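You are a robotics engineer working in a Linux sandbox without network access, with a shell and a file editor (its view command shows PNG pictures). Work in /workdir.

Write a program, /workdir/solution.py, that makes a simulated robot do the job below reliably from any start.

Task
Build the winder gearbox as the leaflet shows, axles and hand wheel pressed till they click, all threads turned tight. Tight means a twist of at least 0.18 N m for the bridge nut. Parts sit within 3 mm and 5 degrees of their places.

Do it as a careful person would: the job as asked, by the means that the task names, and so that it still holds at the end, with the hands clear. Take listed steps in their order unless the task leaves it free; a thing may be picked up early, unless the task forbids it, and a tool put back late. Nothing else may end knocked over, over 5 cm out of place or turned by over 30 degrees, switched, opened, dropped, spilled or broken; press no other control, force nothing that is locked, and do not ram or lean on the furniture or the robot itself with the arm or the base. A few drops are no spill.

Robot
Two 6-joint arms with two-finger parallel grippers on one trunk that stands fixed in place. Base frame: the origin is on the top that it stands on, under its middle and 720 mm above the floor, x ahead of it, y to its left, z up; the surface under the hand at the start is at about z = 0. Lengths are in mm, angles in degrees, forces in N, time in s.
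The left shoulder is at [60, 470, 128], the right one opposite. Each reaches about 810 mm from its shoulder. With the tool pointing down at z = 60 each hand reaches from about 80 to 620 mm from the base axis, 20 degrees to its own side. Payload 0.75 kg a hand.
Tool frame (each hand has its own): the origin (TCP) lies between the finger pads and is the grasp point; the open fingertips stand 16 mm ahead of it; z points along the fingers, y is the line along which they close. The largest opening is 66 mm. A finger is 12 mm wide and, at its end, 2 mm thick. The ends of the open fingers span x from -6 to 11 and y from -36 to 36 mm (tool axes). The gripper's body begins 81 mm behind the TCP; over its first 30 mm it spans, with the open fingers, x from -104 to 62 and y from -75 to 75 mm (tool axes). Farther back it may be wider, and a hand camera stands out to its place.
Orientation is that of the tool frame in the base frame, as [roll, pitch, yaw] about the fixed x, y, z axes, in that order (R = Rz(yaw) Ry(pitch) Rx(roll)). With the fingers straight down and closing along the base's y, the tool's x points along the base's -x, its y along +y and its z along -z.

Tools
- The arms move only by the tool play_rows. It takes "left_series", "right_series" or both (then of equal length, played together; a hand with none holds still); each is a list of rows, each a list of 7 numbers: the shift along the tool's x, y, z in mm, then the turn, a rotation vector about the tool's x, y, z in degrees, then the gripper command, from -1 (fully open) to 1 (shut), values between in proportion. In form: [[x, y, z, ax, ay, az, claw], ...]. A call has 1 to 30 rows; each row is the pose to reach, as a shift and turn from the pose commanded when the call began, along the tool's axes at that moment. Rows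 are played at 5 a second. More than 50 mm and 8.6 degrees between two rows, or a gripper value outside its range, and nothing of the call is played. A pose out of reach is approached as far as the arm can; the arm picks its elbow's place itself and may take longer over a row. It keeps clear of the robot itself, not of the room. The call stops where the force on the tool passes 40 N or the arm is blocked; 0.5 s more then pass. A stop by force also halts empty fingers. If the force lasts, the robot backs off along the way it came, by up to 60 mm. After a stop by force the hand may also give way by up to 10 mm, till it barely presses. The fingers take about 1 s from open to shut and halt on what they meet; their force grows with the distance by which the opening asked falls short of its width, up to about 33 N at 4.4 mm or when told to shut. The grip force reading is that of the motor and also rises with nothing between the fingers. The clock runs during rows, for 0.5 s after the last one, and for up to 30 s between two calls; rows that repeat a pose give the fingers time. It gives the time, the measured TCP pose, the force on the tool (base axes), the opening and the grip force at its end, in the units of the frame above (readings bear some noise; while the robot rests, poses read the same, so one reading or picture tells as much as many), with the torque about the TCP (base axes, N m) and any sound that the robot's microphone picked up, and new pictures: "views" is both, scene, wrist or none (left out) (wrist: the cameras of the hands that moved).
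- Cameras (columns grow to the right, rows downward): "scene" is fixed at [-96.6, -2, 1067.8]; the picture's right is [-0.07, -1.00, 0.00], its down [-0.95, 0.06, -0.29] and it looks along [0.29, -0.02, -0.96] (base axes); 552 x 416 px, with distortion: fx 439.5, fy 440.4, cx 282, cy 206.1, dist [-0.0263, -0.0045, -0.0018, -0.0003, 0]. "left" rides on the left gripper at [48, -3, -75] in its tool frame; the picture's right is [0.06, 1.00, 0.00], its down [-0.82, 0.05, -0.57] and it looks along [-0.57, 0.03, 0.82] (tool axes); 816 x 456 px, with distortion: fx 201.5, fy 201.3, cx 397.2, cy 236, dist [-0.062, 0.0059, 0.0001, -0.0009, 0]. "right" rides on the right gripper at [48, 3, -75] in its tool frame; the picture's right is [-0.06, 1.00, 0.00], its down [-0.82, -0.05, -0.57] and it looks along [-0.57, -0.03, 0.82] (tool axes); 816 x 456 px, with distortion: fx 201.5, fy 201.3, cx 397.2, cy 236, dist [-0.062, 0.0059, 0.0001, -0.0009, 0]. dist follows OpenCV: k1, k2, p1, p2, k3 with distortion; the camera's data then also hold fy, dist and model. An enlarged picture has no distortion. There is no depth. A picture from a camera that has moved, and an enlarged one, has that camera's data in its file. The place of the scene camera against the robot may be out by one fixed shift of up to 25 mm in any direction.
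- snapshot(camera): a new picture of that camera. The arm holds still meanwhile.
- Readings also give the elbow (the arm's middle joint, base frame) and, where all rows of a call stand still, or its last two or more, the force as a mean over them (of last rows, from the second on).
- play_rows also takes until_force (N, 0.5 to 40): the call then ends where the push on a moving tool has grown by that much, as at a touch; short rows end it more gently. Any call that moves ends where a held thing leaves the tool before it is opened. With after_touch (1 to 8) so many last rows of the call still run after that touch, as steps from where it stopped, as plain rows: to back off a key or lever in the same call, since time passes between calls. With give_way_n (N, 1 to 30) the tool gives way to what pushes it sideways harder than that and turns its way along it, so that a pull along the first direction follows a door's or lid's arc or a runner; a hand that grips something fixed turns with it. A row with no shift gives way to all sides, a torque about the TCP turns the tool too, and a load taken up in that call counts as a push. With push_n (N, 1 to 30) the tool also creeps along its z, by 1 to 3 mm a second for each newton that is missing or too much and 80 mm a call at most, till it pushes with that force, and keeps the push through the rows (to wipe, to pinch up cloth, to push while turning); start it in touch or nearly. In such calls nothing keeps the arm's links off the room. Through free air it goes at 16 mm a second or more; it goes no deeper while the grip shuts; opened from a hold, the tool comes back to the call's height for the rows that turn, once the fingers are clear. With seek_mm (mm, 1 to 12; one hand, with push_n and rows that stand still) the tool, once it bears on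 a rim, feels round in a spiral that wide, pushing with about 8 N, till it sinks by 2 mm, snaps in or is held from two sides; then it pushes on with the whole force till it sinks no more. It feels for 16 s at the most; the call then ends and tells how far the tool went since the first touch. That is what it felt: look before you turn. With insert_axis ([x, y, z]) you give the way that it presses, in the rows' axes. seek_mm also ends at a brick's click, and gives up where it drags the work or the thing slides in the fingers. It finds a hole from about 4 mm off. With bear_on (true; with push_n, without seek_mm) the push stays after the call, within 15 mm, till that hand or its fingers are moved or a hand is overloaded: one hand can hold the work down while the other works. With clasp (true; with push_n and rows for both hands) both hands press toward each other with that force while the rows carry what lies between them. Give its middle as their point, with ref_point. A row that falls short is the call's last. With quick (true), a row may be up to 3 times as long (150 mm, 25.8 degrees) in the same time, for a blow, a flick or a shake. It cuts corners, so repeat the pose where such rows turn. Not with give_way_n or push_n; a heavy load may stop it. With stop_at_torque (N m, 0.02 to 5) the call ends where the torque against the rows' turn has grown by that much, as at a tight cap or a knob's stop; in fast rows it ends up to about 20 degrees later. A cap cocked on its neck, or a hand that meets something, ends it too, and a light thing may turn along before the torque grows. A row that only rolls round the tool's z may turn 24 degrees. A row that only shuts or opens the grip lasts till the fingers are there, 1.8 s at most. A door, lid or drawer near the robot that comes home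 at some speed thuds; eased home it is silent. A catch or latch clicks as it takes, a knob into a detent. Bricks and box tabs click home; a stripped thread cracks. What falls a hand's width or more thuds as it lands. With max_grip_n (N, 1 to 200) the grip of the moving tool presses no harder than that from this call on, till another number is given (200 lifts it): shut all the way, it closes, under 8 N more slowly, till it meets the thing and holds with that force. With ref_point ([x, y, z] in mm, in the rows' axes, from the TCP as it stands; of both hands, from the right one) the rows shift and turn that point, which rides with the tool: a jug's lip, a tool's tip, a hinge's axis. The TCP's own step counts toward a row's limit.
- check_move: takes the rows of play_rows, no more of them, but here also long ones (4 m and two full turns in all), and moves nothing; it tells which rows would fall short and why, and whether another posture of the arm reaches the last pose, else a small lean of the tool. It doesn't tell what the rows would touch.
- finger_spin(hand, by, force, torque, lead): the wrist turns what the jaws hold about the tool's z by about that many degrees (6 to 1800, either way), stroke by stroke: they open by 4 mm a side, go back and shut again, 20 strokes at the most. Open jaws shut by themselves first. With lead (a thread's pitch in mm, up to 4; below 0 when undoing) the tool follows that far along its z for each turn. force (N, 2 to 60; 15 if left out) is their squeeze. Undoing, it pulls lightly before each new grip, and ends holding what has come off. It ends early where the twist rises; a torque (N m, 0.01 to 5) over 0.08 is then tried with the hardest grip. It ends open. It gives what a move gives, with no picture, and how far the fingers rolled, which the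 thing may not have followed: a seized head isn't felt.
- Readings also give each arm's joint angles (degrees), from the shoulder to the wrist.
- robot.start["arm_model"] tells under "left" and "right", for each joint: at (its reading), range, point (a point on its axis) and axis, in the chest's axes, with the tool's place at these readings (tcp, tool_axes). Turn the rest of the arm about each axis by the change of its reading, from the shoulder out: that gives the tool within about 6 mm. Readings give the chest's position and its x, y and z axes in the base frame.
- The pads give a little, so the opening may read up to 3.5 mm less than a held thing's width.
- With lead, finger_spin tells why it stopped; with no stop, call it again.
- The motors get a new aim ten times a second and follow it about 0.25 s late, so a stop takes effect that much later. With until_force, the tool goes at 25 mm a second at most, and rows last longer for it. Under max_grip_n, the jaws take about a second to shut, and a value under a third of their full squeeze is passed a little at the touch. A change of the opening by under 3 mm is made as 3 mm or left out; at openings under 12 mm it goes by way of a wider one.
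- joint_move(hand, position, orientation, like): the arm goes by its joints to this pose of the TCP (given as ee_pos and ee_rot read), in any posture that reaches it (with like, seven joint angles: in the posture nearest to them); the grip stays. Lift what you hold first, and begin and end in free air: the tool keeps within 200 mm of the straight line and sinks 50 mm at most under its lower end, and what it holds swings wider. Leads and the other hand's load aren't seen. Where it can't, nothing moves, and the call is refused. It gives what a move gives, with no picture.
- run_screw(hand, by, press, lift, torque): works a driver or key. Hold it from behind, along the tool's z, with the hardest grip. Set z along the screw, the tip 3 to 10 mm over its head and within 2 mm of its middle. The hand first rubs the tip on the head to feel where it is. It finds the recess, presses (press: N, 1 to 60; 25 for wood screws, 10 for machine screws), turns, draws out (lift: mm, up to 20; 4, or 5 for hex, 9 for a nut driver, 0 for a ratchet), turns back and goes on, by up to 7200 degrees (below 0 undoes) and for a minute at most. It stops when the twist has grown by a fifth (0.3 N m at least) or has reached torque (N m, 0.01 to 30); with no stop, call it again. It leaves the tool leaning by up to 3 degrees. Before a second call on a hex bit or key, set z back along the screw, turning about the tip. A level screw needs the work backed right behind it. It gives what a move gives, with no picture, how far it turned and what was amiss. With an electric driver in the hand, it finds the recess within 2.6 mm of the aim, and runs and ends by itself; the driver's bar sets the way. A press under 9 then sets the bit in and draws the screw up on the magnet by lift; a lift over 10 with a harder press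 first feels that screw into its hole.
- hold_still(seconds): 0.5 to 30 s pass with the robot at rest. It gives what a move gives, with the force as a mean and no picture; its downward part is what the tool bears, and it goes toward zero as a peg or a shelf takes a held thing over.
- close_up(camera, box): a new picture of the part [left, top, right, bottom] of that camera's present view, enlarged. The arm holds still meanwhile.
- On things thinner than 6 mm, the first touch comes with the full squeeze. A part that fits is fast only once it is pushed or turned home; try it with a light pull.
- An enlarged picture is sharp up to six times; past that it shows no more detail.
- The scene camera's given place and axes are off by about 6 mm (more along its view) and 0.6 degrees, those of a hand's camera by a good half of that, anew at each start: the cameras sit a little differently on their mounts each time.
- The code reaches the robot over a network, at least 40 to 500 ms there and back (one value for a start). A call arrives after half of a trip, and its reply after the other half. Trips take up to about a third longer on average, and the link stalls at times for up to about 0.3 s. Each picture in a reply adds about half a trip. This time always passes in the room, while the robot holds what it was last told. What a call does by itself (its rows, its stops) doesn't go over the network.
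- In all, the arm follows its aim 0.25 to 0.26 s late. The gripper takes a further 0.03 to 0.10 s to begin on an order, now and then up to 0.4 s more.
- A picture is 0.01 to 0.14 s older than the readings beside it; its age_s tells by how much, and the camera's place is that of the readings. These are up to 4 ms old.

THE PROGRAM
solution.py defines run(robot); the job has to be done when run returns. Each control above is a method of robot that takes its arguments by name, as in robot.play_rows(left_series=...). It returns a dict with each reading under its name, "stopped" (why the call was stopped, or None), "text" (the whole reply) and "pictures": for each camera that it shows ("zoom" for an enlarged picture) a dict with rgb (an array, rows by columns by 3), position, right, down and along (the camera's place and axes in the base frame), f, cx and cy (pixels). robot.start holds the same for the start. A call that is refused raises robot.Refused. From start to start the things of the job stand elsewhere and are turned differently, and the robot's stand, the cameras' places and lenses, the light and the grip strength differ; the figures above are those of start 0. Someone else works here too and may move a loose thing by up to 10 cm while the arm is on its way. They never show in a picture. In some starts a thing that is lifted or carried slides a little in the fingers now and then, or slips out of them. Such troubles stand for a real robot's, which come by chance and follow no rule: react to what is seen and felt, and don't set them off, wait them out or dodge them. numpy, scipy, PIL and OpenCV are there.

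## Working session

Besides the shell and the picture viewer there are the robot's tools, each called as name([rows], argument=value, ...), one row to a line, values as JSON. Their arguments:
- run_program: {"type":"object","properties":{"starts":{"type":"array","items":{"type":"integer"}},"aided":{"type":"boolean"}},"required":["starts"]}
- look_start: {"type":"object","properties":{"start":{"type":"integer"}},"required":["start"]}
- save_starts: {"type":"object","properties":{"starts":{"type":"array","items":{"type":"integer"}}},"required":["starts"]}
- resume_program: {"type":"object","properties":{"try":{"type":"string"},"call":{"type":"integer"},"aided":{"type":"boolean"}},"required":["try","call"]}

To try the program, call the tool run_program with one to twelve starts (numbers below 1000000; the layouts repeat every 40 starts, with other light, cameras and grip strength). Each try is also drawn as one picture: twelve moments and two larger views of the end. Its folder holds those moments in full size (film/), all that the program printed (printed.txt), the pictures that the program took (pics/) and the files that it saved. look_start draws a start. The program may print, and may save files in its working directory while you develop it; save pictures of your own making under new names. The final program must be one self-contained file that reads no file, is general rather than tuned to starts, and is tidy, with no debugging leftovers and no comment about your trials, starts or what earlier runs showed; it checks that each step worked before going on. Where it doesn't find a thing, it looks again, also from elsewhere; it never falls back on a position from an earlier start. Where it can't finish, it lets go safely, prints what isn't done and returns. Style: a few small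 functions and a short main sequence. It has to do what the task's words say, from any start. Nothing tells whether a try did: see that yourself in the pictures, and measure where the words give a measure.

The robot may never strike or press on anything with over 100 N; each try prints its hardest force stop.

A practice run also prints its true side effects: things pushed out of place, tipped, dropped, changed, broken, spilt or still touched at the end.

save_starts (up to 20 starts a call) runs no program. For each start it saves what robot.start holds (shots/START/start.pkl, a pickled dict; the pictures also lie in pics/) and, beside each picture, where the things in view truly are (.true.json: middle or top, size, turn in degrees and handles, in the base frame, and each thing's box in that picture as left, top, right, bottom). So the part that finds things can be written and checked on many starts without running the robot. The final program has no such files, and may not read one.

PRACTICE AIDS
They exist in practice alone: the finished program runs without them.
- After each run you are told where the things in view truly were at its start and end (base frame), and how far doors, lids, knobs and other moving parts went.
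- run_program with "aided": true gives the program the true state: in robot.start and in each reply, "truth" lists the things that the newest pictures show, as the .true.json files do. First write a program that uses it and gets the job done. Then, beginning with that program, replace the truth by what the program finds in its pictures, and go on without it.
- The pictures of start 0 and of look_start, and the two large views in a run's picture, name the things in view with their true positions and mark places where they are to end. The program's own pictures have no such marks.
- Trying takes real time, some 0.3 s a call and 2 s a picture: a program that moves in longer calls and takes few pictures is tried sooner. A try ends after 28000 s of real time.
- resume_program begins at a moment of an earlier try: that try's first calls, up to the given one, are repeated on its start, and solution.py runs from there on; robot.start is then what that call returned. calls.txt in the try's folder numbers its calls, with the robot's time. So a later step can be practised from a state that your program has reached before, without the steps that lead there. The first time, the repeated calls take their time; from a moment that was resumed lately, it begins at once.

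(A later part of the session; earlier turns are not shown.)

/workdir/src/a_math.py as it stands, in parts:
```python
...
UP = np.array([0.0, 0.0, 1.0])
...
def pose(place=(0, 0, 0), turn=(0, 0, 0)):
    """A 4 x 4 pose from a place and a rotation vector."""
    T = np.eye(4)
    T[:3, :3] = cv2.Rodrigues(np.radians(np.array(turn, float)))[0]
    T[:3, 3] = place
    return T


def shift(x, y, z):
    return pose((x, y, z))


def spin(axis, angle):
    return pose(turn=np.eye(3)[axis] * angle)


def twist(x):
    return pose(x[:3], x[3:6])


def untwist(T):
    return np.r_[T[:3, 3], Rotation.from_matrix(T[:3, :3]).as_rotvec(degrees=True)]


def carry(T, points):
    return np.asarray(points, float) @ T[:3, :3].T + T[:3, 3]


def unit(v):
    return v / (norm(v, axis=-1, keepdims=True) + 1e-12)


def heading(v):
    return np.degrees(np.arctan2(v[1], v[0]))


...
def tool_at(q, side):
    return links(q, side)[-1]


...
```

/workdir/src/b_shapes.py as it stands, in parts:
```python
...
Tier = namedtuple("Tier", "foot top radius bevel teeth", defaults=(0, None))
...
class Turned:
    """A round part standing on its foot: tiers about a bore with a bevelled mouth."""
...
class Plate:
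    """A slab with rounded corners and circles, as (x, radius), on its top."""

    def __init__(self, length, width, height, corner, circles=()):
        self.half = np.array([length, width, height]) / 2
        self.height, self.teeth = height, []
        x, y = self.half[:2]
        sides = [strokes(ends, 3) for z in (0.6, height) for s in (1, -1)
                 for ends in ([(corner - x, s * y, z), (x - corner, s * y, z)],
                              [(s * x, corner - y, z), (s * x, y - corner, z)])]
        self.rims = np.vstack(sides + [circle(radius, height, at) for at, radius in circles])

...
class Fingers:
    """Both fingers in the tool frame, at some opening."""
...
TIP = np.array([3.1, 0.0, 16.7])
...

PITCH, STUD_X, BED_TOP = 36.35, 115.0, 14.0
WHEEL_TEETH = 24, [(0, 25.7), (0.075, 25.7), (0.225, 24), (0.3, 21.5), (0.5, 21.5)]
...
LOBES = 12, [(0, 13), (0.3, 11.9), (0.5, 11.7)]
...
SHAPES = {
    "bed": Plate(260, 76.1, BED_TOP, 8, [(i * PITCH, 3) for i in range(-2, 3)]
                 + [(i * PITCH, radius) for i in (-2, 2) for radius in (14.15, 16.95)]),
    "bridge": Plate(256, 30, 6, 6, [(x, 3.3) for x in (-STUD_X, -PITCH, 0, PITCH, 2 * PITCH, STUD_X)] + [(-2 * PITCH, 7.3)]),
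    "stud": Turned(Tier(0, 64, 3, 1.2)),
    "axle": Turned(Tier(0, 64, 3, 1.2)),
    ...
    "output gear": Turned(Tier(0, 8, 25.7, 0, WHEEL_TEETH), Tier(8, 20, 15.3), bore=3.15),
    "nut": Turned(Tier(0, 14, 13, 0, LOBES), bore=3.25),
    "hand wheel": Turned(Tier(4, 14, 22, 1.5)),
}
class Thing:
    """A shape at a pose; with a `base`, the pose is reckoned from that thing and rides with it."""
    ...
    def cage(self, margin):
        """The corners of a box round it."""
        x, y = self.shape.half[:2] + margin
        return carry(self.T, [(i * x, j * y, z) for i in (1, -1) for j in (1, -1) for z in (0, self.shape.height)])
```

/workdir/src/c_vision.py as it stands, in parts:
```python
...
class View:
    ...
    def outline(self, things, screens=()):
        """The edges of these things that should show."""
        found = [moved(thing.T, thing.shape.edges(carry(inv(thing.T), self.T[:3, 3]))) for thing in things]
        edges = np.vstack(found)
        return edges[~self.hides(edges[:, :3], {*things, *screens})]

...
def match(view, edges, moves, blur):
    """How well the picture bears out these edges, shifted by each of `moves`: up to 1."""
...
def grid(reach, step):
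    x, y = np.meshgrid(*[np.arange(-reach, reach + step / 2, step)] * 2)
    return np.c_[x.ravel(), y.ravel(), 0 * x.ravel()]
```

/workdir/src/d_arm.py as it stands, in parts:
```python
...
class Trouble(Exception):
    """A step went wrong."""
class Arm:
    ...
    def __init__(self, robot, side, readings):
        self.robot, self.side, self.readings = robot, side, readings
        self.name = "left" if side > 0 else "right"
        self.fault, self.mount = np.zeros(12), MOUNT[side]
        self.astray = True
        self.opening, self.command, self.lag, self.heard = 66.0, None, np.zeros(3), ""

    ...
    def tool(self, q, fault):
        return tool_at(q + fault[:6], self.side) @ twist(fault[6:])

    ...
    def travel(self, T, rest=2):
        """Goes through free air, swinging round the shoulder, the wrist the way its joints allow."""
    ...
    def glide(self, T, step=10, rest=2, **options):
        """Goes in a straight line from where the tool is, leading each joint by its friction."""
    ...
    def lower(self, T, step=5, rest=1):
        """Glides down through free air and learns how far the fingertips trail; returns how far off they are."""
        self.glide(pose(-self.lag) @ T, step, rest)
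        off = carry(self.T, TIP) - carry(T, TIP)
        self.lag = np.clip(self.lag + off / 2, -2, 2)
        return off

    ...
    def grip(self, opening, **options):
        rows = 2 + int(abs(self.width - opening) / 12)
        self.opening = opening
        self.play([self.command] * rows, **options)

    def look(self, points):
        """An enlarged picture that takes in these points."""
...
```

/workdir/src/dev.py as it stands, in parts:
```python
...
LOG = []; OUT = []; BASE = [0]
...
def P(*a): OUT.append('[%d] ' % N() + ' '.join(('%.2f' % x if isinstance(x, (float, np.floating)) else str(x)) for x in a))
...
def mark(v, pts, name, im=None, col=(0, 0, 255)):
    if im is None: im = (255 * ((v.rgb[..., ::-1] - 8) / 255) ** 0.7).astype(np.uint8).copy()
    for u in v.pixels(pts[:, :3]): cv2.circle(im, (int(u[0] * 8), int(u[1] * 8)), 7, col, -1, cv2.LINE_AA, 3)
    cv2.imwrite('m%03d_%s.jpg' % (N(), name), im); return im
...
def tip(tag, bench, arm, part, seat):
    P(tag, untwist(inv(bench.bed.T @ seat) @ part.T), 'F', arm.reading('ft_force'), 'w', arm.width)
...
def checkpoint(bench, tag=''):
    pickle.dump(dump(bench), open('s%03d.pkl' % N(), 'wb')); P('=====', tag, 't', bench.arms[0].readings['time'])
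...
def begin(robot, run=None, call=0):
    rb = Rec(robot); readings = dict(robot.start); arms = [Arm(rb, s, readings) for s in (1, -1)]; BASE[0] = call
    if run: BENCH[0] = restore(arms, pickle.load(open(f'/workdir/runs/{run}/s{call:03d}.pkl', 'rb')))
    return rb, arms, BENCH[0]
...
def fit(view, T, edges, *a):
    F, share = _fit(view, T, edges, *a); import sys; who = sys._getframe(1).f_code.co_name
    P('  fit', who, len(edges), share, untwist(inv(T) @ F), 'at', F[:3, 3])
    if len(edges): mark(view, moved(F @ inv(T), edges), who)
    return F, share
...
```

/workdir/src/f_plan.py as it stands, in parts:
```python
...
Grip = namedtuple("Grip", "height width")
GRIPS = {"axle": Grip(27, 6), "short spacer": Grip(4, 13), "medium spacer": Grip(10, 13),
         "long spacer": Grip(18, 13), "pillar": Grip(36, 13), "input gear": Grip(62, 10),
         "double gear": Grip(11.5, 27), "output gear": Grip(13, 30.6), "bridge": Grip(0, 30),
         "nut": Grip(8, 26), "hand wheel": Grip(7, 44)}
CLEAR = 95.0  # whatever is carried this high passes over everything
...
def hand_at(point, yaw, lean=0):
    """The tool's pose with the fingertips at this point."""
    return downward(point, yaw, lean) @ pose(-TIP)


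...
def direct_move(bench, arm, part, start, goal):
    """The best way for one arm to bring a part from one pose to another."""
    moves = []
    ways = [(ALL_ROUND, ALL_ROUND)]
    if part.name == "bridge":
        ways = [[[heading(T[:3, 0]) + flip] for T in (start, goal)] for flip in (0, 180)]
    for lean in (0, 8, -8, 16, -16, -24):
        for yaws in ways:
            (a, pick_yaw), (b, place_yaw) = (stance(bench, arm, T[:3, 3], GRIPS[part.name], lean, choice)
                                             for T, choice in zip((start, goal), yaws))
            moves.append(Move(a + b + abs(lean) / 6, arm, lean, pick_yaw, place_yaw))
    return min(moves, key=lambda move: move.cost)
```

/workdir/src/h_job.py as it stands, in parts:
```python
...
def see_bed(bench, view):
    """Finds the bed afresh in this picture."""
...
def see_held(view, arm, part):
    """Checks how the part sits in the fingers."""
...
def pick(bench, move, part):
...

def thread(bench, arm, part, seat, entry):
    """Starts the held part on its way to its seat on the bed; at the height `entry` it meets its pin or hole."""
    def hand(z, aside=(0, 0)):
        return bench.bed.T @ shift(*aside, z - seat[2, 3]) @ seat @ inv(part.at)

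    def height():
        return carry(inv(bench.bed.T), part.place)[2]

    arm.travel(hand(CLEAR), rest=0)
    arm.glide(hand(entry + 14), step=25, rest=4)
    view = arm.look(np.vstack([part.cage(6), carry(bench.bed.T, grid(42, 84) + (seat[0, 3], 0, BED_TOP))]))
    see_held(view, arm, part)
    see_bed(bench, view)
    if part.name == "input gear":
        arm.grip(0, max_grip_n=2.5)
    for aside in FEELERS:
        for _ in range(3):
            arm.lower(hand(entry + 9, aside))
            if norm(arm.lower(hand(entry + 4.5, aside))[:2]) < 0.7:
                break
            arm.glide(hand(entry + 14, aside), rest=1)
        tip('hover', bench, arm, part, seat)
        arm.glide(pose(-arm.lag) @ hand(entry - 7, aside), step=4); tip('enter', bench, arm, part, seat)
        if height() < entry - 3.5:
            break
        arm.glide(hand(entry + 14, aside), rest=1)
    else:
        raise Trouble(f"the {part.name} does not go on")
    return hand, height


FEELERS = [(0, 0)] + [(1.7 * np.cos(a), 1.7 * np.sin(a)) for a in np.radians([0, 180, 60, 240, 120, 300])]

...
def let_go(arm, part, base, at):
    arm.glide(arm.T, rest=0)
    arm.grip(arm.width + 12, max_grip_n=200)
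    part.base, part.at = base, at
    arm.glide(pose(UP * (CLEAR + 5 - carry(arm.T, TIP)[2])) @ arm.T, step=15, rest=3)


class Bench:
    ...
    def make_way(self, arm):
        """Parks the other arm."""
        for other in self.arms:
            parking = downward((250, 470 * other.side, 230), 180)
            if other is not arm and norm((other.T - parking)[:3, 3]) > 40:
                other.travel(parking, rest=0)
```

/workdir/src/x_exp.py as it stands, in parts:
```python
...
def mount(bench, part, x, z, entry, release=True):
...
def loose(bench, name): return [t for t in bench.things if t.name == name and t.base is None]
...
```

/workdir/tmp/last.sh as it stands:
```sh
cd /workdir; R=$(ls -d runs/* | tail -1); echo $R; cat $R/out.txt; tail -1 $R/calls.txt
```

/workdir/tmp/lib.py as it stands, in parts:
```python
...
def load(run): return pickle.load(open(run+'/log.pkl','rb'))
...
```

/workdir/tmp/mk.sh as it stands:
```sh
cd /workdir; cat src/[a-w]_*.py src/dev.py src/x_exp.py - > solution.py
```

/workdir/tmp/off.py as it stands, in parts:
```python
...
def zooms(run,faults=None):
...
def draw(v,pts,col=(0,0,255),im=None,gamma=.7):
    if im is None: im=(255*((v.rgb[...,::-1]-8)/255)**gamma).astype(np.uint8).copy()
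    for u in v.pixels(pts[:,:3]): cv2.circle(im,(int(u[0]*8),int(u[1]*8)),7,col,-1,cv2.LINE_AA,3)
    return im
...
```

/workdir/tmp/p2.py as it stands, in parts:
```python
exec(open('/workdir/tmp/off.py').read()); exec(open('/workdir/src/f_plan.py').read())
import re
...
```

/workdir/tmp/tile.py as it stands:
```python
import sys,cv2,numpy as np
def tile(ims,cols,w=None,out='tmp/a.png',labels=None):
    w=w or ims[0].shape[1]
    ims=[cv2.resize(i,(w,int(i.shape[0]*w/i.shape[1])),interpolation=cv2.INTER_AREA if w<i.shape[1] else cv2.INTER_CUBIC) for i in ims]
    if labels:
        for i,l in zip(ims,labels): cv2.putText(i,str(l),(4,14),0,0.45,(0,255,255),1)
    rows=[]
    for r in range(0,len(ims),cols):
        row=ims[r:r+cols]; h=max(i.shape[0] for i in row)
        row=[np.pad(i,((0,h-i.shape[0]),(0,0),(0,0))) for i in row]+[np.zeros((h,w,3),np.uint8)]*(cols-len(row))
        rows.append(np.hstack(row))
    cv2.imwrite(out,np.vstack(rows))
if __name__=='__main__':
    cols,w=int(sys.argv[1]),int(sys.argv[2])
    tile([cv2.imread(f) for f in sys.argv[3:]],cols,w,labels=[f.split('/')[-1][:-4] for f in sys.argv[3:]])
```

resume_program(try="022_start0", call=271, aided=true)

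```text
start 0: the program ran to its end; ended at 591 s after 59 calls; force stops 0; side effects: none; picture: runs/024_start0/film.png
truly, at the start (base frame, mm): gearbox bed middle [213.0, 36.0, 39.0], turned -102.0 degrees; short spacer middle [295.0, 310.0, 4.0], turned 98.0 degrees; medium spacer middle [298.0, 371.0, 9.0], turned 66.0 degrees; long spacer middle [132.0, 202.0, 13.0], turned 2.0 degrees; input gear middle [182.0, -403.0, 34.0], turned -75.0 degrees; double gear middle [333.0, -167.0, 9.0], turned -42.0 degrees; double gear middle [87.0, -269.0, 9.0], turned -8.0 degrees; double gear middle [109.0, -156.0, 9.0], turned 8.0 degrees; output gear middle [277.0, -267.0, 10.0], turned 142.0 degrees; pillar middle [207.0, 362.0, 24.0], turned 174.0 degrees; pillar middle [308.0, 188.0, 24.0], turned 51.0 degrees; gearbox bridge middle [350.0, 40.0, 15.0], turned -90.0 degrees; gear axle middle [355.0, 391.0, 38.0], turned -90.0 degrees; gear axle middle [355.0, 353.0, 38.0], turned -90.0 degrees; gear axle middle [355.0, 315.0, 38.0], turned -90.0 degrees; gear axle middle [355.0, 277.0, 38.0], turned -90.0 degrees
truly, at the end (base frame, mm): gearbox bed middle [213.0, 36.0, 39.0], turned -102.0 degrees; short spacer middle [212.0, 36.0, 20.0], turned 23.0 degrees; medium spacer middle [205.0, 1.0, 25.0], turned -17.0 degrees; long spacer middle [197.0, -35.0, 29.0], turned -10.0 degrees; input gear middle [182.0, -403.0, 34.0], turned -75.0 degrees; double gear middle [333.0, -167.0, 9.0], turned -42.0 degrees; double gear middle [87.0, -269.0, 9.0], turned -8.0 degrees; double gear middle [109.0, -156.0, 9.0], turned 8.0 degrees; output gear middle [277.0, -267.0, 10.0], turned 142.0 degrees; pillar middle [207.0, 362.0, 24.0],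 turned 174.0 degrees; pillar middle [308.0, 188.0, 24.0], turned 51.0 degrees; gearbox bridge middle [350.0, 40.0, 15.0], turned -90.0 degrees; gear axle middle [228.0, 108.0, 38.0], turned -165.0 degrees; gear axle middle [220.0, 72.0, 38.0], turned -119.0 degrees; gear axle middle [213.0, 36.0, 38.0], turned -120.0 degrees; gear axle middle [205.0, 1.0, 38.0], turned -117.0 degrees
```

```bash
cd /workdir; sh tmp/last.sh
```

```text
runs/024_start0
[273] start lead [ 0.46 -0.79  0.66 -0.29 -0.18 -0.24] [-0.22 -0.34 -0.94]
[274] rest 1 lead [ 0.45 -0.78  0.65 -0.29 -0.19 -0.26] [-0.13 -0.24 -0.84]
[275] rest 1 lead [ 0.44 -0.76  0.64 -0.29 -0.2  -0.17] [-0.03 -0.14 -0.74]
[276] rest 2 lead [ 0.42 -0.72  0.61 -0.29 -0.21 -0.19] [ 0.07  0.06 -0.54]
[277] rest 2 lead [ 0.42 -0.69  0.59 -0.29 -0.21 -0.19] [ 0.06  0.15 -0.44]
[278] rest 5 lead [ 0.38 -0.7   0.57 -0.29 -0.2  -0.23] [ 0.36  0.26 -0.54]
[279] rest 5 lead [ 0.36 -0.67  0.59 -0.29 -0.24 -0.24] [ 0.45  0.35 -0.24]
[280] rest 10 lead [ 0.31 -0.55  0.47 -0.06 -0.24 -0.24] [-0.04  0.73  0.24]
[281] hold lead [ 0.27 -0.53  0.53 -0.06 -0.31 -0.27] [0.26 0.83 0.64]
[282] hold lead [ 0.27 -0.49  0.57 -0.07 -0.4  -0.17] [0.26 0.92 1.24]
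[283] j4 +1 lead [ 0.29 -0.42  0.47 -0.11 -0.13 -0.15] [0.28 0.9  1.32]
[284] j4 +1 lead [ 0.28 -0.43  0.5  -0.11  0.   -0.16] [0.38 0.9  1.42]
[285] j4 +1 lead [ 0.21 -0.44  0.53 -0.06 -0.19 -0.22] [0.43 2.09 1.5 ]
[286] j4 +1 lead [ 0.2  -0.42  0.51 -0.06 -0.04 -0.23] [0.42 2.19 1.6 ]
[287] j4 +1 lead [ 0.19 -0.38  0.41 -0.02 -0.15 -0.23] [-0.12  3.48  1.49]
[288] j4 -1 lead [ 0.21 -0.39  0.45 -0.06 -0.46 -0.2 ] [-0.21  3.92  1.63]
[289] j4 -1 lead [ 0.19 -0.41  0.52 -0.12 -0.57 -0.02] [0.3  3.59 1.8 ]
[290] j4 -1 lead [ 0.19 -0.35  0.43 -0.17 -0.6  -0.01] [0.42 3.57 1.88]
[291] j4 -1 lead [ 0.19 -0.36  0.52 -0.12 -0.    0.05] [1.37 0.52 2.06]
[292] j4 -1 lead [ 0.19 -0.3   0.41 -0.17 -0.02  0.06] [1.49 0.5  2.04]
[293] j4 -1 lead [ 0.19 -0.28  0.39 -0.17 -0.17  0.05] [1.49 0.6  2.14]
[294] j4 -1 lead [ 0.19 -0.28  0.41 -0.17 -0.34  0.05] [1.49 0.6  2.24]
[295] j3 +1 lead [ 0.16 -0.28  0.43  0.03 -0.45  0.02] [1.47 0.92 2.36]
[296] j3 +1 lead [ 0.16 -0.22  0.37  0.09 -0.04  0.01] [ 2.23 -0.19  2.46]
[297] j3 +1 lead [ 0.15 -0.23  0.38  0.24 -0.04  0.  ] [ 2.33 -0.19  2.46]
[298] j3 +1 lead [ 0.16 -0.3   0.52  0.11 -0.25  0.07] [3.11 0.27 2.62]
[299] j3 +1 lead [ 0.15 -0.28  0.5   0.26 -0.24  0.06] [3.2  0.37 2.62]
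[300] j3 -1 lead [ 0.14 -0.29  0.53  0.11 -0.26  0.05] [3.3  0.37 2.72]
[301] j3 -1 lead [ 0.13 -0.29  0.55 -0.04 -0.29  0.04] [3.4  0.37 2.82]
[302] j3 -1 lead [ 0.12 -0.27  0.53 -0.19 -0.29  0.03] [3.4  0.47 2.92]
[303] j3 -1 lead [ 0.15 -0.27  0.58 -0.11 -0.11  0.01] [ 2.65 -0.72  3.14]
[304] j3 -1 lead [ 0.13 -0.23  0.44 -0.26 -0.24  0.01] [2.43 0.35 2.8 ]
[305] j3 -1 lead [ 0.11 -0.2   0.41 -0.36 -0.1  -0.04] [2.62 0.01 2.86]
[306] j3 -1 lead [ 0.09 -0.2   0.43  0.13 -0.03 -0.06] [ 0.62 -1.08  2.98]
[307] j2 +1 lead [ 0.08 -0.16  0.53  0.13 -0.02 -0.07] [ 0.61 -0.88  3.08]
[308] j2 +1 lead [ 0.08 -0.16  0.5   0.08  0.03 -0.06] [ 0.61 -0.23  2.12]
[309] j2 +1 lead [ 0.07 -0.16  0.47  0.18 -0.43 -0.06] [-0.48  2.05  1.29]
[310] j2 +1 lead [ 0.06 -0.16  0.64  0.18 -0.45 -0.07] [-0.38  2.05  1.39]
[311] j2 +1 lead [ 0.09 -0.18  0.67  0.13 -0.22 -0.04] [-0.35  1.74  0.57]
[312] j2 -1 lead [ 0.08 -0.12  0.4   0.13 -0.16 -0.06] [-0.36  2.04  0.47]
[313] j2 -1 lead [ 0.07 -0.15  0.28  0.08 -0.3  -0.05] [-0.26  2.48  0.41]
[314] j2 -1 lead [ 0.07 -0.12  0.25  0.08 -0.22 -0.06] [0.07 1.71 1.25]
[315] j2 -1 lead [ 0.06 -0.14  0.18  0.08 -0.27 -0.07] [0.17 1.61 1.45]
[316] j2 -1 lead [ 0.07 -0.16  0.46  0.04 -0.6  -0.04] [0.5  0.97 3.52]
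[317] j2 -1 lead [ 0.04 -0.1   0.25  0.04 -0.38 -0.08] [0.91 0.51 3.76]
[318] j2 -1 lead [ 0.03 -0.12  0.16  0.04 -0.42 -0.09] [1.01 0.41 3.86]
[319] j0 +1 lead [ 0.2  -0.1   0.32 -0.06 -0.19  0.04] [ 1.68 -1.02  4.86]
[320] j0 +1 lead [ 0.37 -0.05  0.26 -0.12 -0.08  0.15] [ 1.81 -1.14  4.94]
[321] j0 +1 lead [ 0.4  -0.08  0.33 -0.11 -0.12  0.04] [ 2.78 -0.94  5.04]
[322] j0 +1 lead [ 0.31 -0.    0.3  -0.11 -0.4   0.11] [4.4  0.82 5.6 ]
[323] j0 +1 lead [ 0.32 -0.06  0.49 -0.11 -0.52  0.07] [5.66 0.91 6.  ]
[324] j0 -1 lead [ 0.16 -0.09  0.55 -0.11 -0.55  0.06] [5.76 0.81 6.1 ]
[325] j0 -1 lead [-0.03 -0.06  0.51 -0.02 -0.51  0.  ] [5.83 0.79 6.18]
[326] j0 -1 lead [-0.18 -0.08  0.55 -0.02 -0.52  0.01] [5.83 0.69 6.18]
[327] j0 -1 lead [-0.32 -0.1   0.6  -0.02 -0.55  0.11] [5.83 0.59 6.28]
[328] j0 -1 lead [-0.44 -0.1   0.6  -0.07 -0.69  0.16] [5.54 1.03 6.32]
[329] j0 -1 lead [-0.49 -0.07  0.59 -0.07 -0.7   0.17] [4.67 0.83 6.52]
[330] j0 -1 lead [-0.46 -0.08  0.62 -0.03 -0.35  0.22] [ 3.53 -1.08  6.52]
[330] ===== end t 590.80
330 590.8 s play_rows
```

```bash
cd /workdir; python3 - <<'EOF'
exec(open('/workdir/tmp/off.py').read())
S=pickle.load(open('runs/022_start0/s271.pkl','rb'))
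for t in S['things']: print(t[0],untwist(t[1]),t[2],t[3])
print(S['arms'],S['other'])
EOF
ls runs/009_start21 | head -30; python3 tmp/tile.py 2 816 runs/022_start0/m460_done.jpg runs/022_start0/m426_done.jpg runs/022_start0/m399_done.jpg runs/022_start0/m437_see_bed.jpg
```

```text
bed [ 207.76   39.12    0.12    0.07    0.   -101.44] None {}
stud [-115.    0.   14.    0.    0.    0.] 0 {}
stud [115.   0.  14.   0.   0.   0.] 0 {}
short spacer [  0.     0.    14.     0.     0.   123.87] 0 {}
medium spacer [36.35  0.   14.    0.    0.   77.45] 0 {}
long spacer [72.7   0.   14.    0.    0.   88.53] 0 {}
input gear [ 180. -399.    0.    0.    0.  -75.] None {}
double gear [ 331. -163.    0.    0.    0.  -42.] None {}
double gear [  85. -265.    0.    0.    0.   -8.] None {}
double gear [ 107. -152.    0.    0.    0.    8.] None {}
output gear [ 275. -263.    0.    0.    0.  142.] None {}
pillar [199. 366.   0.   0.   0. 174.] None {}
pillar [300. 192.   0.   0.   0.  51.] None {}
bridge [348.  44.  12.   0.   0. -90.] None {}
axle [-72.7    0.     6.     0.     0.   -63.34] 0 {}
axle [-36.35   0.     6.     0.     0.   -18.37] 0 {}
axle [  0.     0.     6.     0.     0.   -18.84] 0 {}
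axle [ 36.35   0.     6.     0.     0.   -17.93] 0 {}
axle [72.7   0.    6.    0.    0.   71.71] 0 {}
nut [225. 236.   0.   0.   0.   0.] None {}
nut [246. 399.   0.   0.   0.   0.] None {}
hand wheel [ 298. -434.    0.    0.    0.    0.] None {}
[{'fault': array([-0.07,  0.22,  0.17,  1.62,  3.11, -0.04,  0.12,  1.11,  0.72,  0.2 , -0.04, -0.  ]), 'mount': array([[  0.06,  -0.82,  -0.57,  50.55],
       [  1.  ,   0.05,   0.03,  -5.11],
       [  0.  ,  -0.57,   0.82, -71.84],
       [  0.  ,   0.  ,   0.  ,   1.  ]]), 'command': array([-75.34,  33.24,  56.76,  -1.3 ,  83.43,  -0.43]), 'opening': 0, 'lag': array([ 1.03, -0.45,  1.32]), 'astray': True}, {'fault': array([-1.05, -0.12, -0.28,  3.46,  1.62, -2.35,  0.02, -0.14,  0.2 , -0.28,  0.06, -0.05]), 'mount': array([[ -0.06,  -0.82,  -0.57,  43.94],
       [  1.  ,  -0.05,  -0.03,   3.64],
       [ -0.  ,  -0.57,   0.82, -65.47],
       [  0.  ,   0.  ,   0.  ,   1.  ]]), 'command': array([  1.38, -32.96, 118.86,  -3.78,  91.43,   2.71]), 'opening': 0, 'lag': array([ 0.35, -0.15,  0.44]), 'astray': True}] {'backdrop': 395}
calls.txt
film
film.png
log.pkl
out.txt
pics
printed.txt
solution.py
state.pkl
```

View /workdir/tmp/a.png

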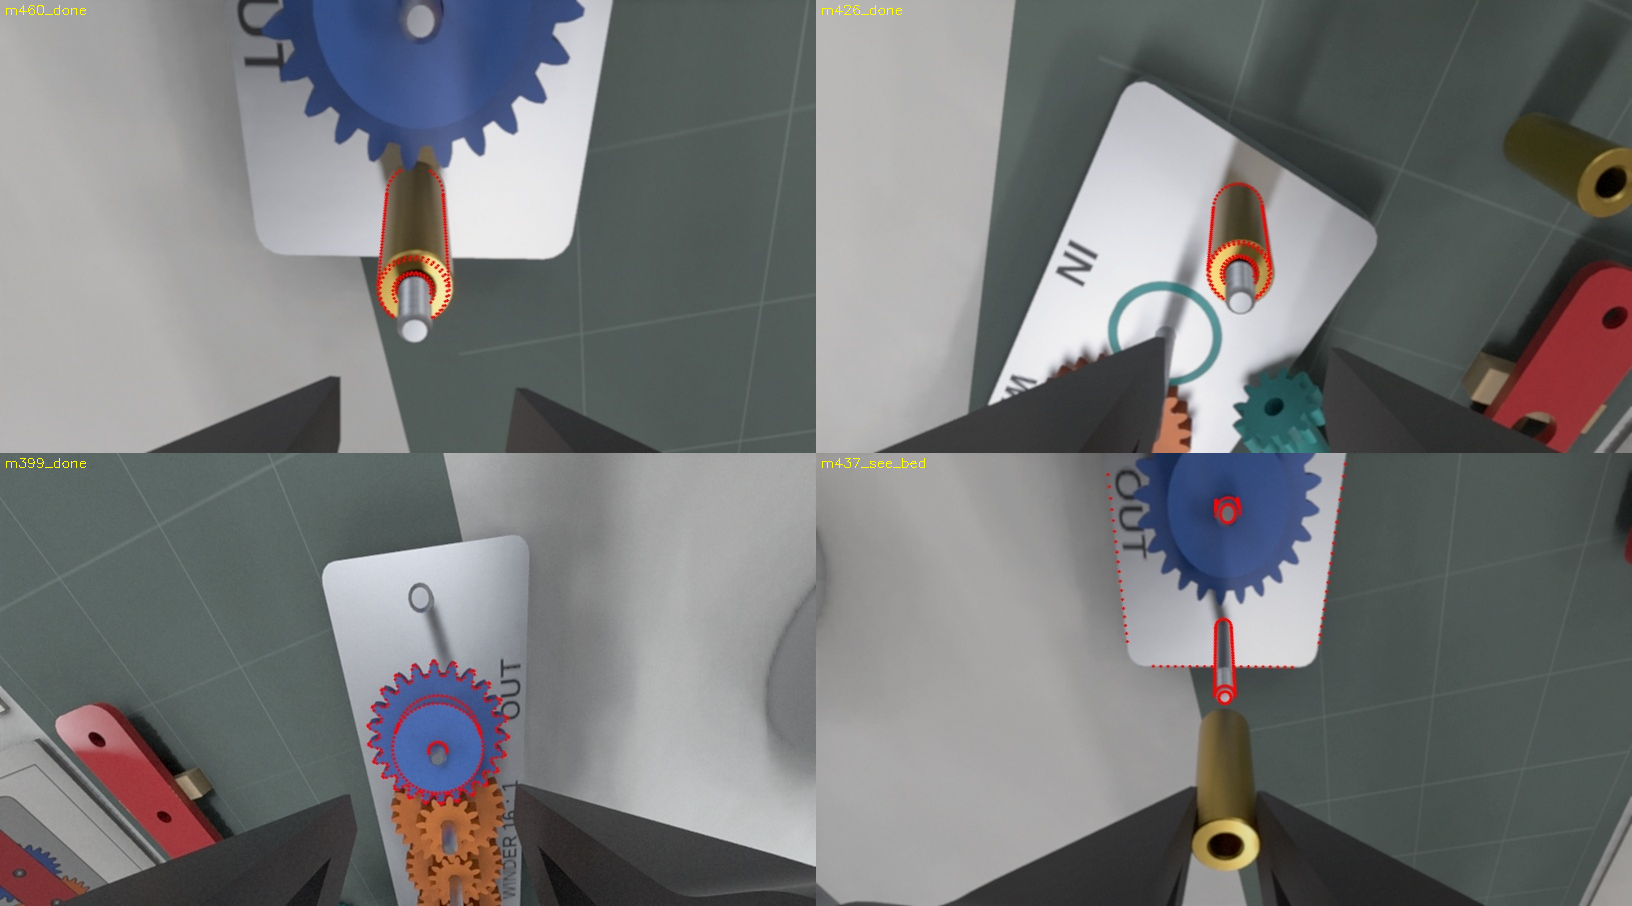

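```bash
cd /workdir; cat > tmp/t19.py <<'EOF'
exec(open('/workdir/tmp/off.py').read())
for s in (0,2,21,26):
    run=f'014_start{s}'; S=pickle.load(open(f'runs/{run}/state.pkl','rb'))
    A=S['arms']; 
    if s==0: print(type(A), A[0].keys() if isinstance(A,list) else A.keys())
    g=lambda side,k: (A[side<0] if isinstance(A,list) else A[side])[k]
    for v in zooms(run)[2:]:
        f=g(v.side,'fault'); v.tool=tool_at(v.q+f[:6],v.side)@twist(f[6:]); v.T=v.tool@g(v.side,'mount'); v.fingers=Thing('f',v.tool,shape=Fingers(v.width))
        bed=Thing('bed',S['B']); studs=[Thing('stud',shift(x,0,14),bed) for x in (-115,115)]
        e=v.outline([bed],studs); e=e[carry(inv(bed.T),e[:,:3])[:,2]>10]
        T,share=fit(v,bed.T,e,np.array([5,5,5,1,1,1.]))
        bed.at=T; out=[]
        ray=unit(bed.place-v.T[:3,3]); 
        e=v.outline([bed],studs); e=e[carry(inv(bed.T),e[:,:3])[:,2]<10]
        dz=np.arange(-5,5.01,.25); mv=dz[:,None]*T[:3,2]
        sc=match(v,e,mv,0.2); out.append('bottom %d %.2f (%.2f)'%(len(e),dz[sc.argmax()],sc.max()))
        for st in studs:
            e=v.outline([st]); e=e[carry(inv(st.T),e[:,:3])[:,2]>62.5]
            sc=match(v,e,mv,0.2); out.append('stud ang %d: %.2f (%.2f)'%(np.degrees(np.arccos(unit(v.T[:3,3]-st.place-64*UP)[2])),dz[sc.argmax()],sc.max()))
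        print(s,v.i,'%.2f'%share,'z %.1f'%T[2,3],out)
EOF
python3 tmp/t19.py 2>&1 | cut -c1-150
```

```text
<class 'list'> dict_keys(['fault', 'mount', 'command', 'opening'])
0 7 1.00 z 0.5 ['bottom 81 5.00 (0.99)', 'stud ang 17: 2.25 (0.48)', 'stud ang 49: -5.00 (0.00)']
0 9 1.00 z -0.0 ['bottom 81 0.25 (0.93)', 'stud ang 38: -5.00 (0.00)', 'stud ang 44: -2.00 (0.55)']
0 12 0.99 z 0.1 ['bottom 0 -5.00 (0.00)', 'stud ang 18: -2.00 (0.42)', 'stud ang 50: -5.00 (0.00)']
0 14 0.86 z 0.2 ['bottom 101 0.25 (0.89)', 'stud ang 55: 2.50 (0.27)', 'stud ang 73: -5.00 (0.00)']
0 17 0.97 z 0.1 ['bottom 0 -5.00 (0.00)', 'stud ang 38: -3.00 (0.09)', 'stud ang 17: -2.50 (0.79)']
0 20 1.00 z -0.1 ['bottom 0 -5.00 (0.00)', 'stud ang 50: -5.00 (0.00)', 'stud ang 3: -5.00 (0.69)']
0 22 0.97 z -0.2 ['bottom 81 5.00 (0.99)', 'stud ang 52: -5.00 (0.00)', 'stud ang 27: -1.25 (0.64)']
0 25 0.99 z -0.0 ['bottom 81 -0.25 (0.99)', 'stud ang 49: -1.75 (0.48)', 'stud ang 29: -1.75 (0.73)']
0 27 0.96 z 0.4 ['bottom 20 -0.25 (0.78)', 'stud ang 74: -5.00 (0.00)', 'stud ang 49: -1.25 (0.44)']
0 30 1.00 z 0.2 ['bottom 0 -5.00 (0.00)', 'stud ang 29: -5.00 (0.00)', 'stud ang 30: -3.00 (0.67)']
2 7 1.00 z 0.3 ['bottom 81 5.00 (1.00)', 'stud ang 15: -0.75 (0.60)', 'stud ang 49: -2.50 (0.32)']
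2 9 0.98 z 0.0 ['bottom 81 5.00 (0.80)', 'stud ang 34: -5.00 (0.00)', 'stud ang 47: -2.00 (0.56)']
2 12 0.99 z 0.4 ['bottom 0 -5.00 (0.00)', 'stud ang 14: -0.75 (0.41)', 'stud ang 53: -5.00 (0.00)']
2 14 0.97 z 0.5 ['bottom 101 1.00 (0.44)', 'stud ang 55: -2.00 (0.66)', 'stud ang 73: -5.00 (0.00)']
2 17 1.00 z 0.2 ['bottom 0 -5.00 (0.00)', 'stud ang 33: -1.75 (0.08)', 'stud ang 24: -5.00 (0.00)']
2 20 1.00 z 0.1 ['bottom 81 5.00 (0.99)', 'stud ang 48: -1.50 (0.22)', 'stud ang 16: 1.50 (0.57)']
2 22 0.99 z 0.2 ['bottom 0 -5.00 (0.00)', 'stud ang 52: -5.00 (0.00)', 'stud ang 15: -2.00 (0.77)']
2 25 1.00 z 0.1 ['bottom 81 5.00 (0.96)', 'stud ang 45: -2.00 (0.58)', 'stud ang 33: -5.00 (0.00)']
2 27 0.98 z 0.1 ['bottom 101 0.00 (0.82)', 'stud ang 73: -5.00 (0.00)', 'stud ang 54: -1.50 (0.55)']
2 30 1.00 z 0.2 ['bottom 0 -5.00 (0.00)', 'stud ang 25: -5.00 (0.00)', 'stud ang 32: -2.25 (0.70)']
21 7 0.97 z -0.4 ['bottom 73 -0.25 (0.90)', 'stud ang 44: -5.00 (0.00)', 'stud ang 53: -2.00 (0.37)']
21 9 0.99 z -0.2 ['bottom 81 0.00 (0.89)', 'stud ang 53: -1.75 (0.58)', 'stud ang 55: -1.75 (0.44)']
21 12 0.99 z -0.8 ['bottom 62 0.25 (0.76)', 'stud ang 43: -1.50 (0.58)', 'stud ang 60: -5.00 (0.00)']
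21 14 0.93 z 0.3 ['bottom 68 -0.50 (0.96)', 'stud ang 65: -5.00 (0.00)', 'stud ang 71: -2.00 (0.30)']
21 17 1.00 z -0.3 ['bottom 60 0.75 (0.92)', 'stud ang 36: -1.50 (0.65)', 'stud ang 39: -5.00 (0.00)']
21 20 0.99 z -0.3 ['bottom 81 5.00 (0.89)', 'stud ang 48: -2.00 (0.53)', 'stud ang 20: -0.75 (0.51)']
21 22 0.92 z 0.4 ['bottom 81 1.50 (0.51)', 'stud ang 46: -2.00 (0.61)', 'stud ang 39: -5.00 (0.00)']
21 25 0.98 z -0.2 ['bottom 0 -5.00 (0.00)', 'stud ang 51: -5.00 (0.00)', 'stud ang 18: -2.25 (0.59)']
21 27 0.92 z -0.5 ['bottom 101 -5.00 (0.65)', 'stud ang 73: -5.00 (0.00)', 'stud ang 57: -5.00 (0.00)']
21 30 0.97 z 0.2 ['bottom 81 0.00 (0.94)', 'stud ang 29: -2.00 (0.56)', 'stud ang 32: -2.00 (0.66)']
26 7 1.00 z 0.1 ['bottom 0 -5.00 (0.00)', 'stud ang 49: -2.25 (0.13)', 'stud ang 8: 3.50 (0.41)']
26 9 1.00 z 0.0 ['bottom 81 5.00 (0.96)', 'stud ang 49: -2.25 (0.49)', 'stud ang 29: -1.75 (0.53)']
26 12 0.97 z -0.0 ['bottom 0 -5.00 (0.00)', 'stud ang 52: -5.00 (0.00)', 'stud ang 20: -1.75 (0.35)']
26 14 0.95 z 0.2 ['bottom 101 5.00 (0.74)', 'stud ang 73: -5.00 (0.00)', 'stud ang 50: -2.00 (0.21)']
26 17 0.99 z -0.0 ['bottom 0 -5.00 (0.00)', 'stud ang 28: -5.00 (0.00)', 'stud ang 30: -3.25 (0.22)']
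26 20 1.00 z 0.2 ['bottom 81 5.00 (0.96)', 'stud ang 18: 0.00 (0.44)', 'stud ang 48: -2.00 (0.41)']
26 22 0.99 z -0.2 ['bottom 0 -5.00 (0.00)', 'stud ang 14: -2.25 (0.80)', 'stud ang 50: -5.00 (0.00)']
26 25 0.99 z -0.0 ['bottom 81 0.50 (0.79)', 'stud ang 38: -5.00 (0.00)', 'stud ang 45: -2.25 (0.61)']
26 27 0.90 z 0.2 ['bottom 101 0.00 (0.81)', 'stud ang 56: -5.00 (0.00)', 'stud ang 73: -5.00 (0.00)']
26 30 1.00 z -0.0 ['bottom 0 -5.00 (0.00)', 'stud ang 37: -2.50 (0.43)', 'stud ang 17: -3.00 (0.30)']
```

```bash
cd /workdir; python3 - <<'EOF'
exec(open('/workdir/tmp/off.py').read())
V=zooms('009_start21'); print(len(V))
tile([draw(v,np.zeros((0,3))) for v in V[10:]],4,400,labels=[str(i+10) for i in range(len(V)-10)])
EOF
```

```text
22
```

View /workdir/tmp/a.png

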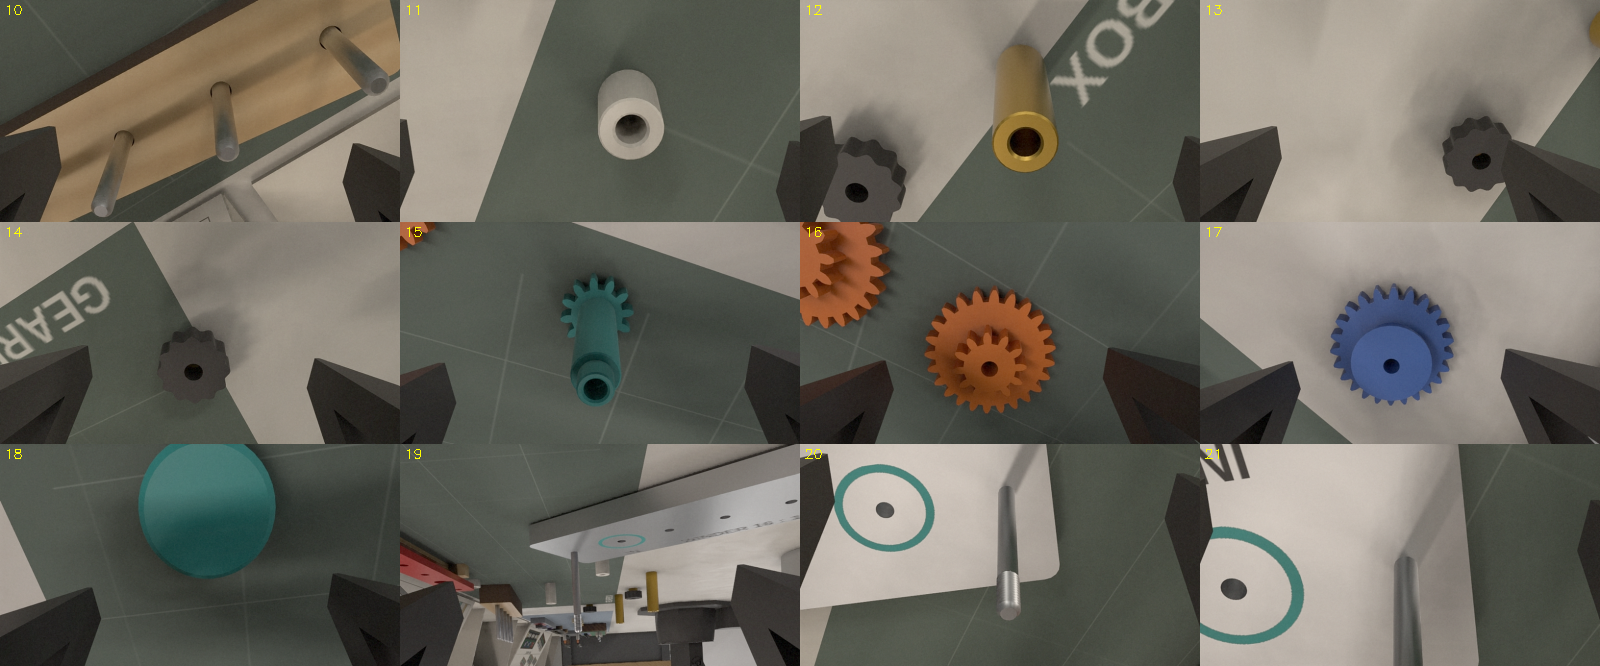

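```bash
cd /workdir; python3 - <<'EOF'
exec(open('/workdir/tmp/off.py').read())
V=zooms('009_start21'); im=draw(V[19],np.zeros((0,3)))[::-1,::-1]
print(im.shape)
tile([cv2.resize(im[80:230,220:540],None,fx=4,fy=4,interpolation=cv2.INTER_CUBIC)],1)
import json
J=json.load(open(glob.glob('shots/0/*/*right*.true.json')[0] if glob.glob('shots/0/*/*right*.true.json') else glob.glob('shots/0/*right*.true.json')[0]))
seen={}
for f in glob.glob('shots/*/**/*.true.json',recursive=True):
    J=json.load(open(f)); J=J if isinstance(J,list) else J.get('things',J)
    for t in J:
        seen.setdefault(t.get('name') or t.get('what'),t)
for k,t in seen.items(): print({a:b for a,b in t.items() if a!='box'})
EOF
```

```text
(453, 816, 3)
{'name': 'gearbox bed', 'centre': [180.0, -137.0, 39.0], 'size': [260.0, 76.0, 78.0], 'yaw': 144.0, 'tilt': 0, 'foot_top_z': [0.0, 78.0]}
{'name': 'short spacer', 'centre': [314.0, 312.0, 4.0], 'size': [13.0, 13.0, 9.0], 'yaw': -148.0, 'tilt': 0, 'foot_top_z': [0.0, 9.0]}
{'name': 'medium spacer', 'centre': [193.0, 166.0, 9.0], 'size': [13.0, 13.0, 18.0], 'yaw': -38.0, 'tilt': 0, 'foot_top_z': [0.0, 18.0]}
{'name': 'long spacer', 'centre': [233.0, 15.0, 13.0], 'size': [13.0, 13.0, 27.0], 'yaw': -120.0, 'tilt': 0, 'foot_top_z': [0.0, 27.0]}
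{'name': 'input gear', 'centre': [354.0, -472.0, 34.0], 'size': [27.0, 27.0, 67.0], 'yaw': -33.0, 'tilt': 0, 'foot_top_z': [0.0, 67.0]}
{'name': 'double gear', 'centre': [368.0, -315.0, 9.0], 'size': [51.0, 51.0, 17.0], 'yaw': 83.0, 'tilt': 0, 'foot_top_z': [0.0, 17.0]}
{'name': 'output gear', 'centre': [371.0, -402.0, 10.0], 'size': [51.0, 51.0, 20.0], 'yaw': -91.0, 'tilt': 0, 'foot_top_z': [0.0, 20.0]}
{'name': 'pillar', 'centre': [318.0, 351.0, 24.0], 'size': [13.0, 13.0, 48.0], 'yaw': 94.0, 'tilt': 0, 'foot_top_z': [0.0, 48.0]}
{'name': 'gearbox bridge', 'centre': [374.0, -105.0, 15.0], 'size': [256.0, 30.0, 6.0], 'yaw': -100.0, 'tilt': 0, 'foot_top_z': [12.0, 18.0]}
{'name': 'gear axle', 'centre': [374.0, 219.0, 38.0], 'size': [6.0, 6.0, 64.0], 'yaw': -84.0, 'tilt': 0, 'foot_top_z': [6.0, 70.0]}
```

View /workdir/tmp/a.png

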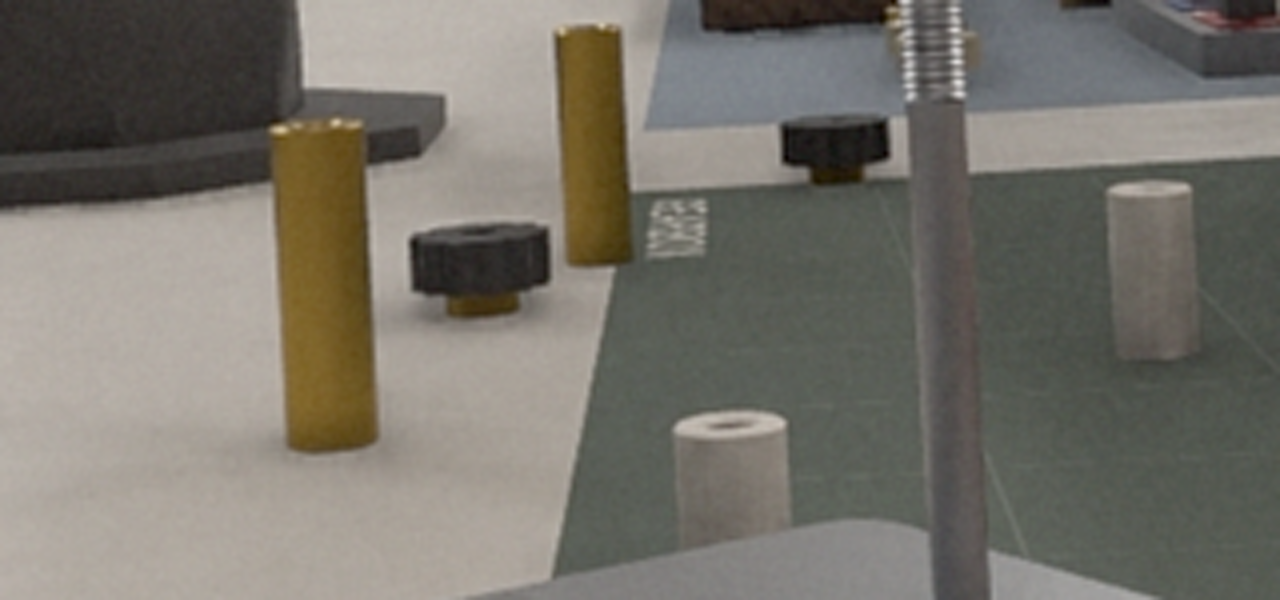

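```bash
cd /workdir; cp -r src old/src_v2; python3 - <<'EOF'
import re
p='src/b_shapes.py'; s=open(p).read()
s=s.replace('''    def __init__(self, length, width, height, corner, circles=()):
        self.half = np.array([length, width, height]) / 2''','''    def __init__(self, length, width, foot, height, corner, circles=()):
        self.half = np.array([length, width, height]) / 2''')
s=s.replace('for z in (0.6, height) for s','for z in (foot, height) for s')
s=s.replace('36.35, 115.0, 14.0','36.35, 115.0, 16.0')
s=s.replace('Plate(260, 76.1, BED_TOP, 8,','Plate(260, 76.1, 2.6, BED_TOP, 8,').replace('Plate(256, 30, 6, 6,','Plate(256, 30, 0, 6, 10,')
s=s.replace('"stud": Turned(Tier(0, 64, 3, 1.2))','"stud": Turned(Tier(0, 62, 3, 1.2))')
s=s.replace('Turned(Tier(0, 14, 13, 0, LOBES), bore=3.25)','Turned(Tier(0, 5, 6.5), Tier(5, 16, 13, 0, LOBES), bore=3.25)')
s=s.replace('Turned(Tier(4, 14, 22, 1.5))','Turned(Tier(0, 6, 9), Tier(6, 16, 22, 1.5))')
open(p,'w').write(s)
p='src/f_plan.py'; s=open(p).read()
s=s.replace('"input gear": Grip(62, 10)','"input gear": Grip(52, 14)').replace('"nut": Grip(8, 26), "hand wheel": Grip(7, 44)','"nut": Grip(9, 26), "hand wheel": Grip(9, 44)')
s=s.replace('(0, 8, -8, 16, -16, -24)','(0, 8, -8, 16, -16)')
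open(p,'w').write(s)
p='src/d_arm.py'; s=open(p).read()
s=s.replace('''        self.lag = np.clip(self.lag + off / 2, -2, 2)''','''        self.lag = np.clip(self.lag + off * (0.5, 0.5, 0.7), (-2, -2, -5), (2, 2, 5))''')
open(p,'w').write(s)
p='src/h_job.py'; s=open(p).read()
a=s.index('def thread'); b=s.index('FEELERS =')
s=s[:a]+'''def thread(bench, arm, part, seat, entry):
    """Starts the held part on its way to its seat on the bed; at the height `entry` it meets its pin or hole."""
    def hand(z, aside=(0, 0)):
        return bench.bed.T @ shift(*aside, z - seat[2, 3]) @ seat @ inv(part.at)

    def height():
        return carry(inv(bench.bed.T), part.place)[2]

    arm.travel(hand(max(CLEAR, entry + 34)), rest=0)
    arm.glide(hand(entry + 18), step=20, rest=4)
    if part.name == "input gear":
        arm.grip(0, max_grip_n=3)
    view = arm.look(np.vstack([part.cage(6), carry(bench.bed.T, grid(42, 84) + (seat[0, 3], 0, BED_TOP))]))
    see_held(view, arm, part)
    see_bed(bench, view)
    for aside in FEELERS:
        for tries_left in (2, 1, 0):
            off = arm.lower(hand(entry + 5, aside), rest=2); P('off', off)
            if norm(off[:2]) < 0.8 and abs(off[2]) < 3 or not tries_left:
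                break
            arm.glide(hand(entry + 18, aside), rest=1)
        tip('hover', bench, arm, part, seat)
        arm.glide(pose(-arm.lag) @ hand(entry - 7, aside), step=4); tip('enter', bench, arm, part, seat)
        if height() < entry - 3.5:
            break
        arm.glide(hand(entry + 18, aside), rest=1)
    else:
        raise Trouble(f"the {part.name} does not go on")
    return hand, height


'''+s[b:]
s=s.replace('''pose(UP * (CLEAR + 5 - carry(arm.T, TIP)[2])) @ arm.T, step=15''','''pose(UP * max(25, CLEAR + 15 - carry(arm.T, TIP)[2])) @ arm.T, step=15''')
open(p,'w').write(s)
p='src/x_exp.py'; s=open(p).read()
s+='''def patch(bench):
    for t in bench.things:
        if t.base is None: t.at = pose(-2 * UP) @ t.at
        elif t.name != 'axle': t.at = pose(2 * UP) @ t.at
def snap(bench, arm, part, m=25, tag='done'):
    v = arm.look(part.cage(m)); mark(v, v.outline([part], bench.things), tag); return v
def truths(arm, *names):
    for t in LOG[-1][2].get('truth') or []:
        if any(n in t['name'] for n in names): P('   truth', t['name'], t['centre'], t['size'], 'yaw', t['yaw'], 'tilt', t['tilt'], t.get('foot_top_z'))
def set_down(bench, arm, part, goal):
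    hand = lambda z: pose(UP * z) @ goal @ inv(part.at)
    arm.travel(hand(CLEAR), rest=0); arm.glide(hand(18), step=25, rest=4)
    see_held(arm.look(part.cage(8)), arm, part)
    arm.lower(hand(5)); arm.glide(pose(-arm.lag) @ hand(-1), step=3); P('set', part.place - goal[:3, 3])
    let_go(arm, part, None, goal)
'''
open(p,'w').write(s)
EOF
sh tmp/mk.sh <<'EOF'
@guarded
def run(robot):
    rb, arms, bench = begin(robot, '022_start0', 271); patch(bench)
    part = loose(bench, 'input gear')[0]; spot = shift(270, -80, -2)
    m = min((direct_move(bench, a, part, part.T, spot) for a in arms), key=lambda m: m.cost); P(m.cost, m[2:])
    pick(bench, m, part); set_down(bench, m.arm, part, spot @ spin(2, heading(part.T[:3, 0]) + m.place_yaw - m.pick_yaw))
    arm, seat, hand, height = mount(bench, part, -2 * PITCH, 16, 70, release=False)
    v = arm.look(part.cage(20)); see_held(v, arm, part); tip('seen', bench, arm, part, seat)
    let_go(arm, part, bench.bed, seat); snap(bench, arm, part); truths(arm, 'input')
    for i, z in ((-1, 16), (0, 25), (1, 34)):
        mount(bench, loose(bench, 'double gear')[0], i * PITCH, z, 70)
    mount(bench, loose(bench, 'output gear')[0], 2 * PITCH, 43, 70)
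    for s in (-1, 1): mount(bench, loose(bench, 'pillar')[0], s * STUD_X, 16, 78)
    checkpoint(bench, 'bridge')
    arm = arms[1]; bench.make_way(arm); b = loose(bench, 'bridge')[0]
    for y in (-60, 120):
        arm.opening = 66; arm.travel(hand_at((345, y, 110), 270), rest=4); snap(bench, arm, b, 5, 'bridge')
EOF
```

```text
(no output)
```

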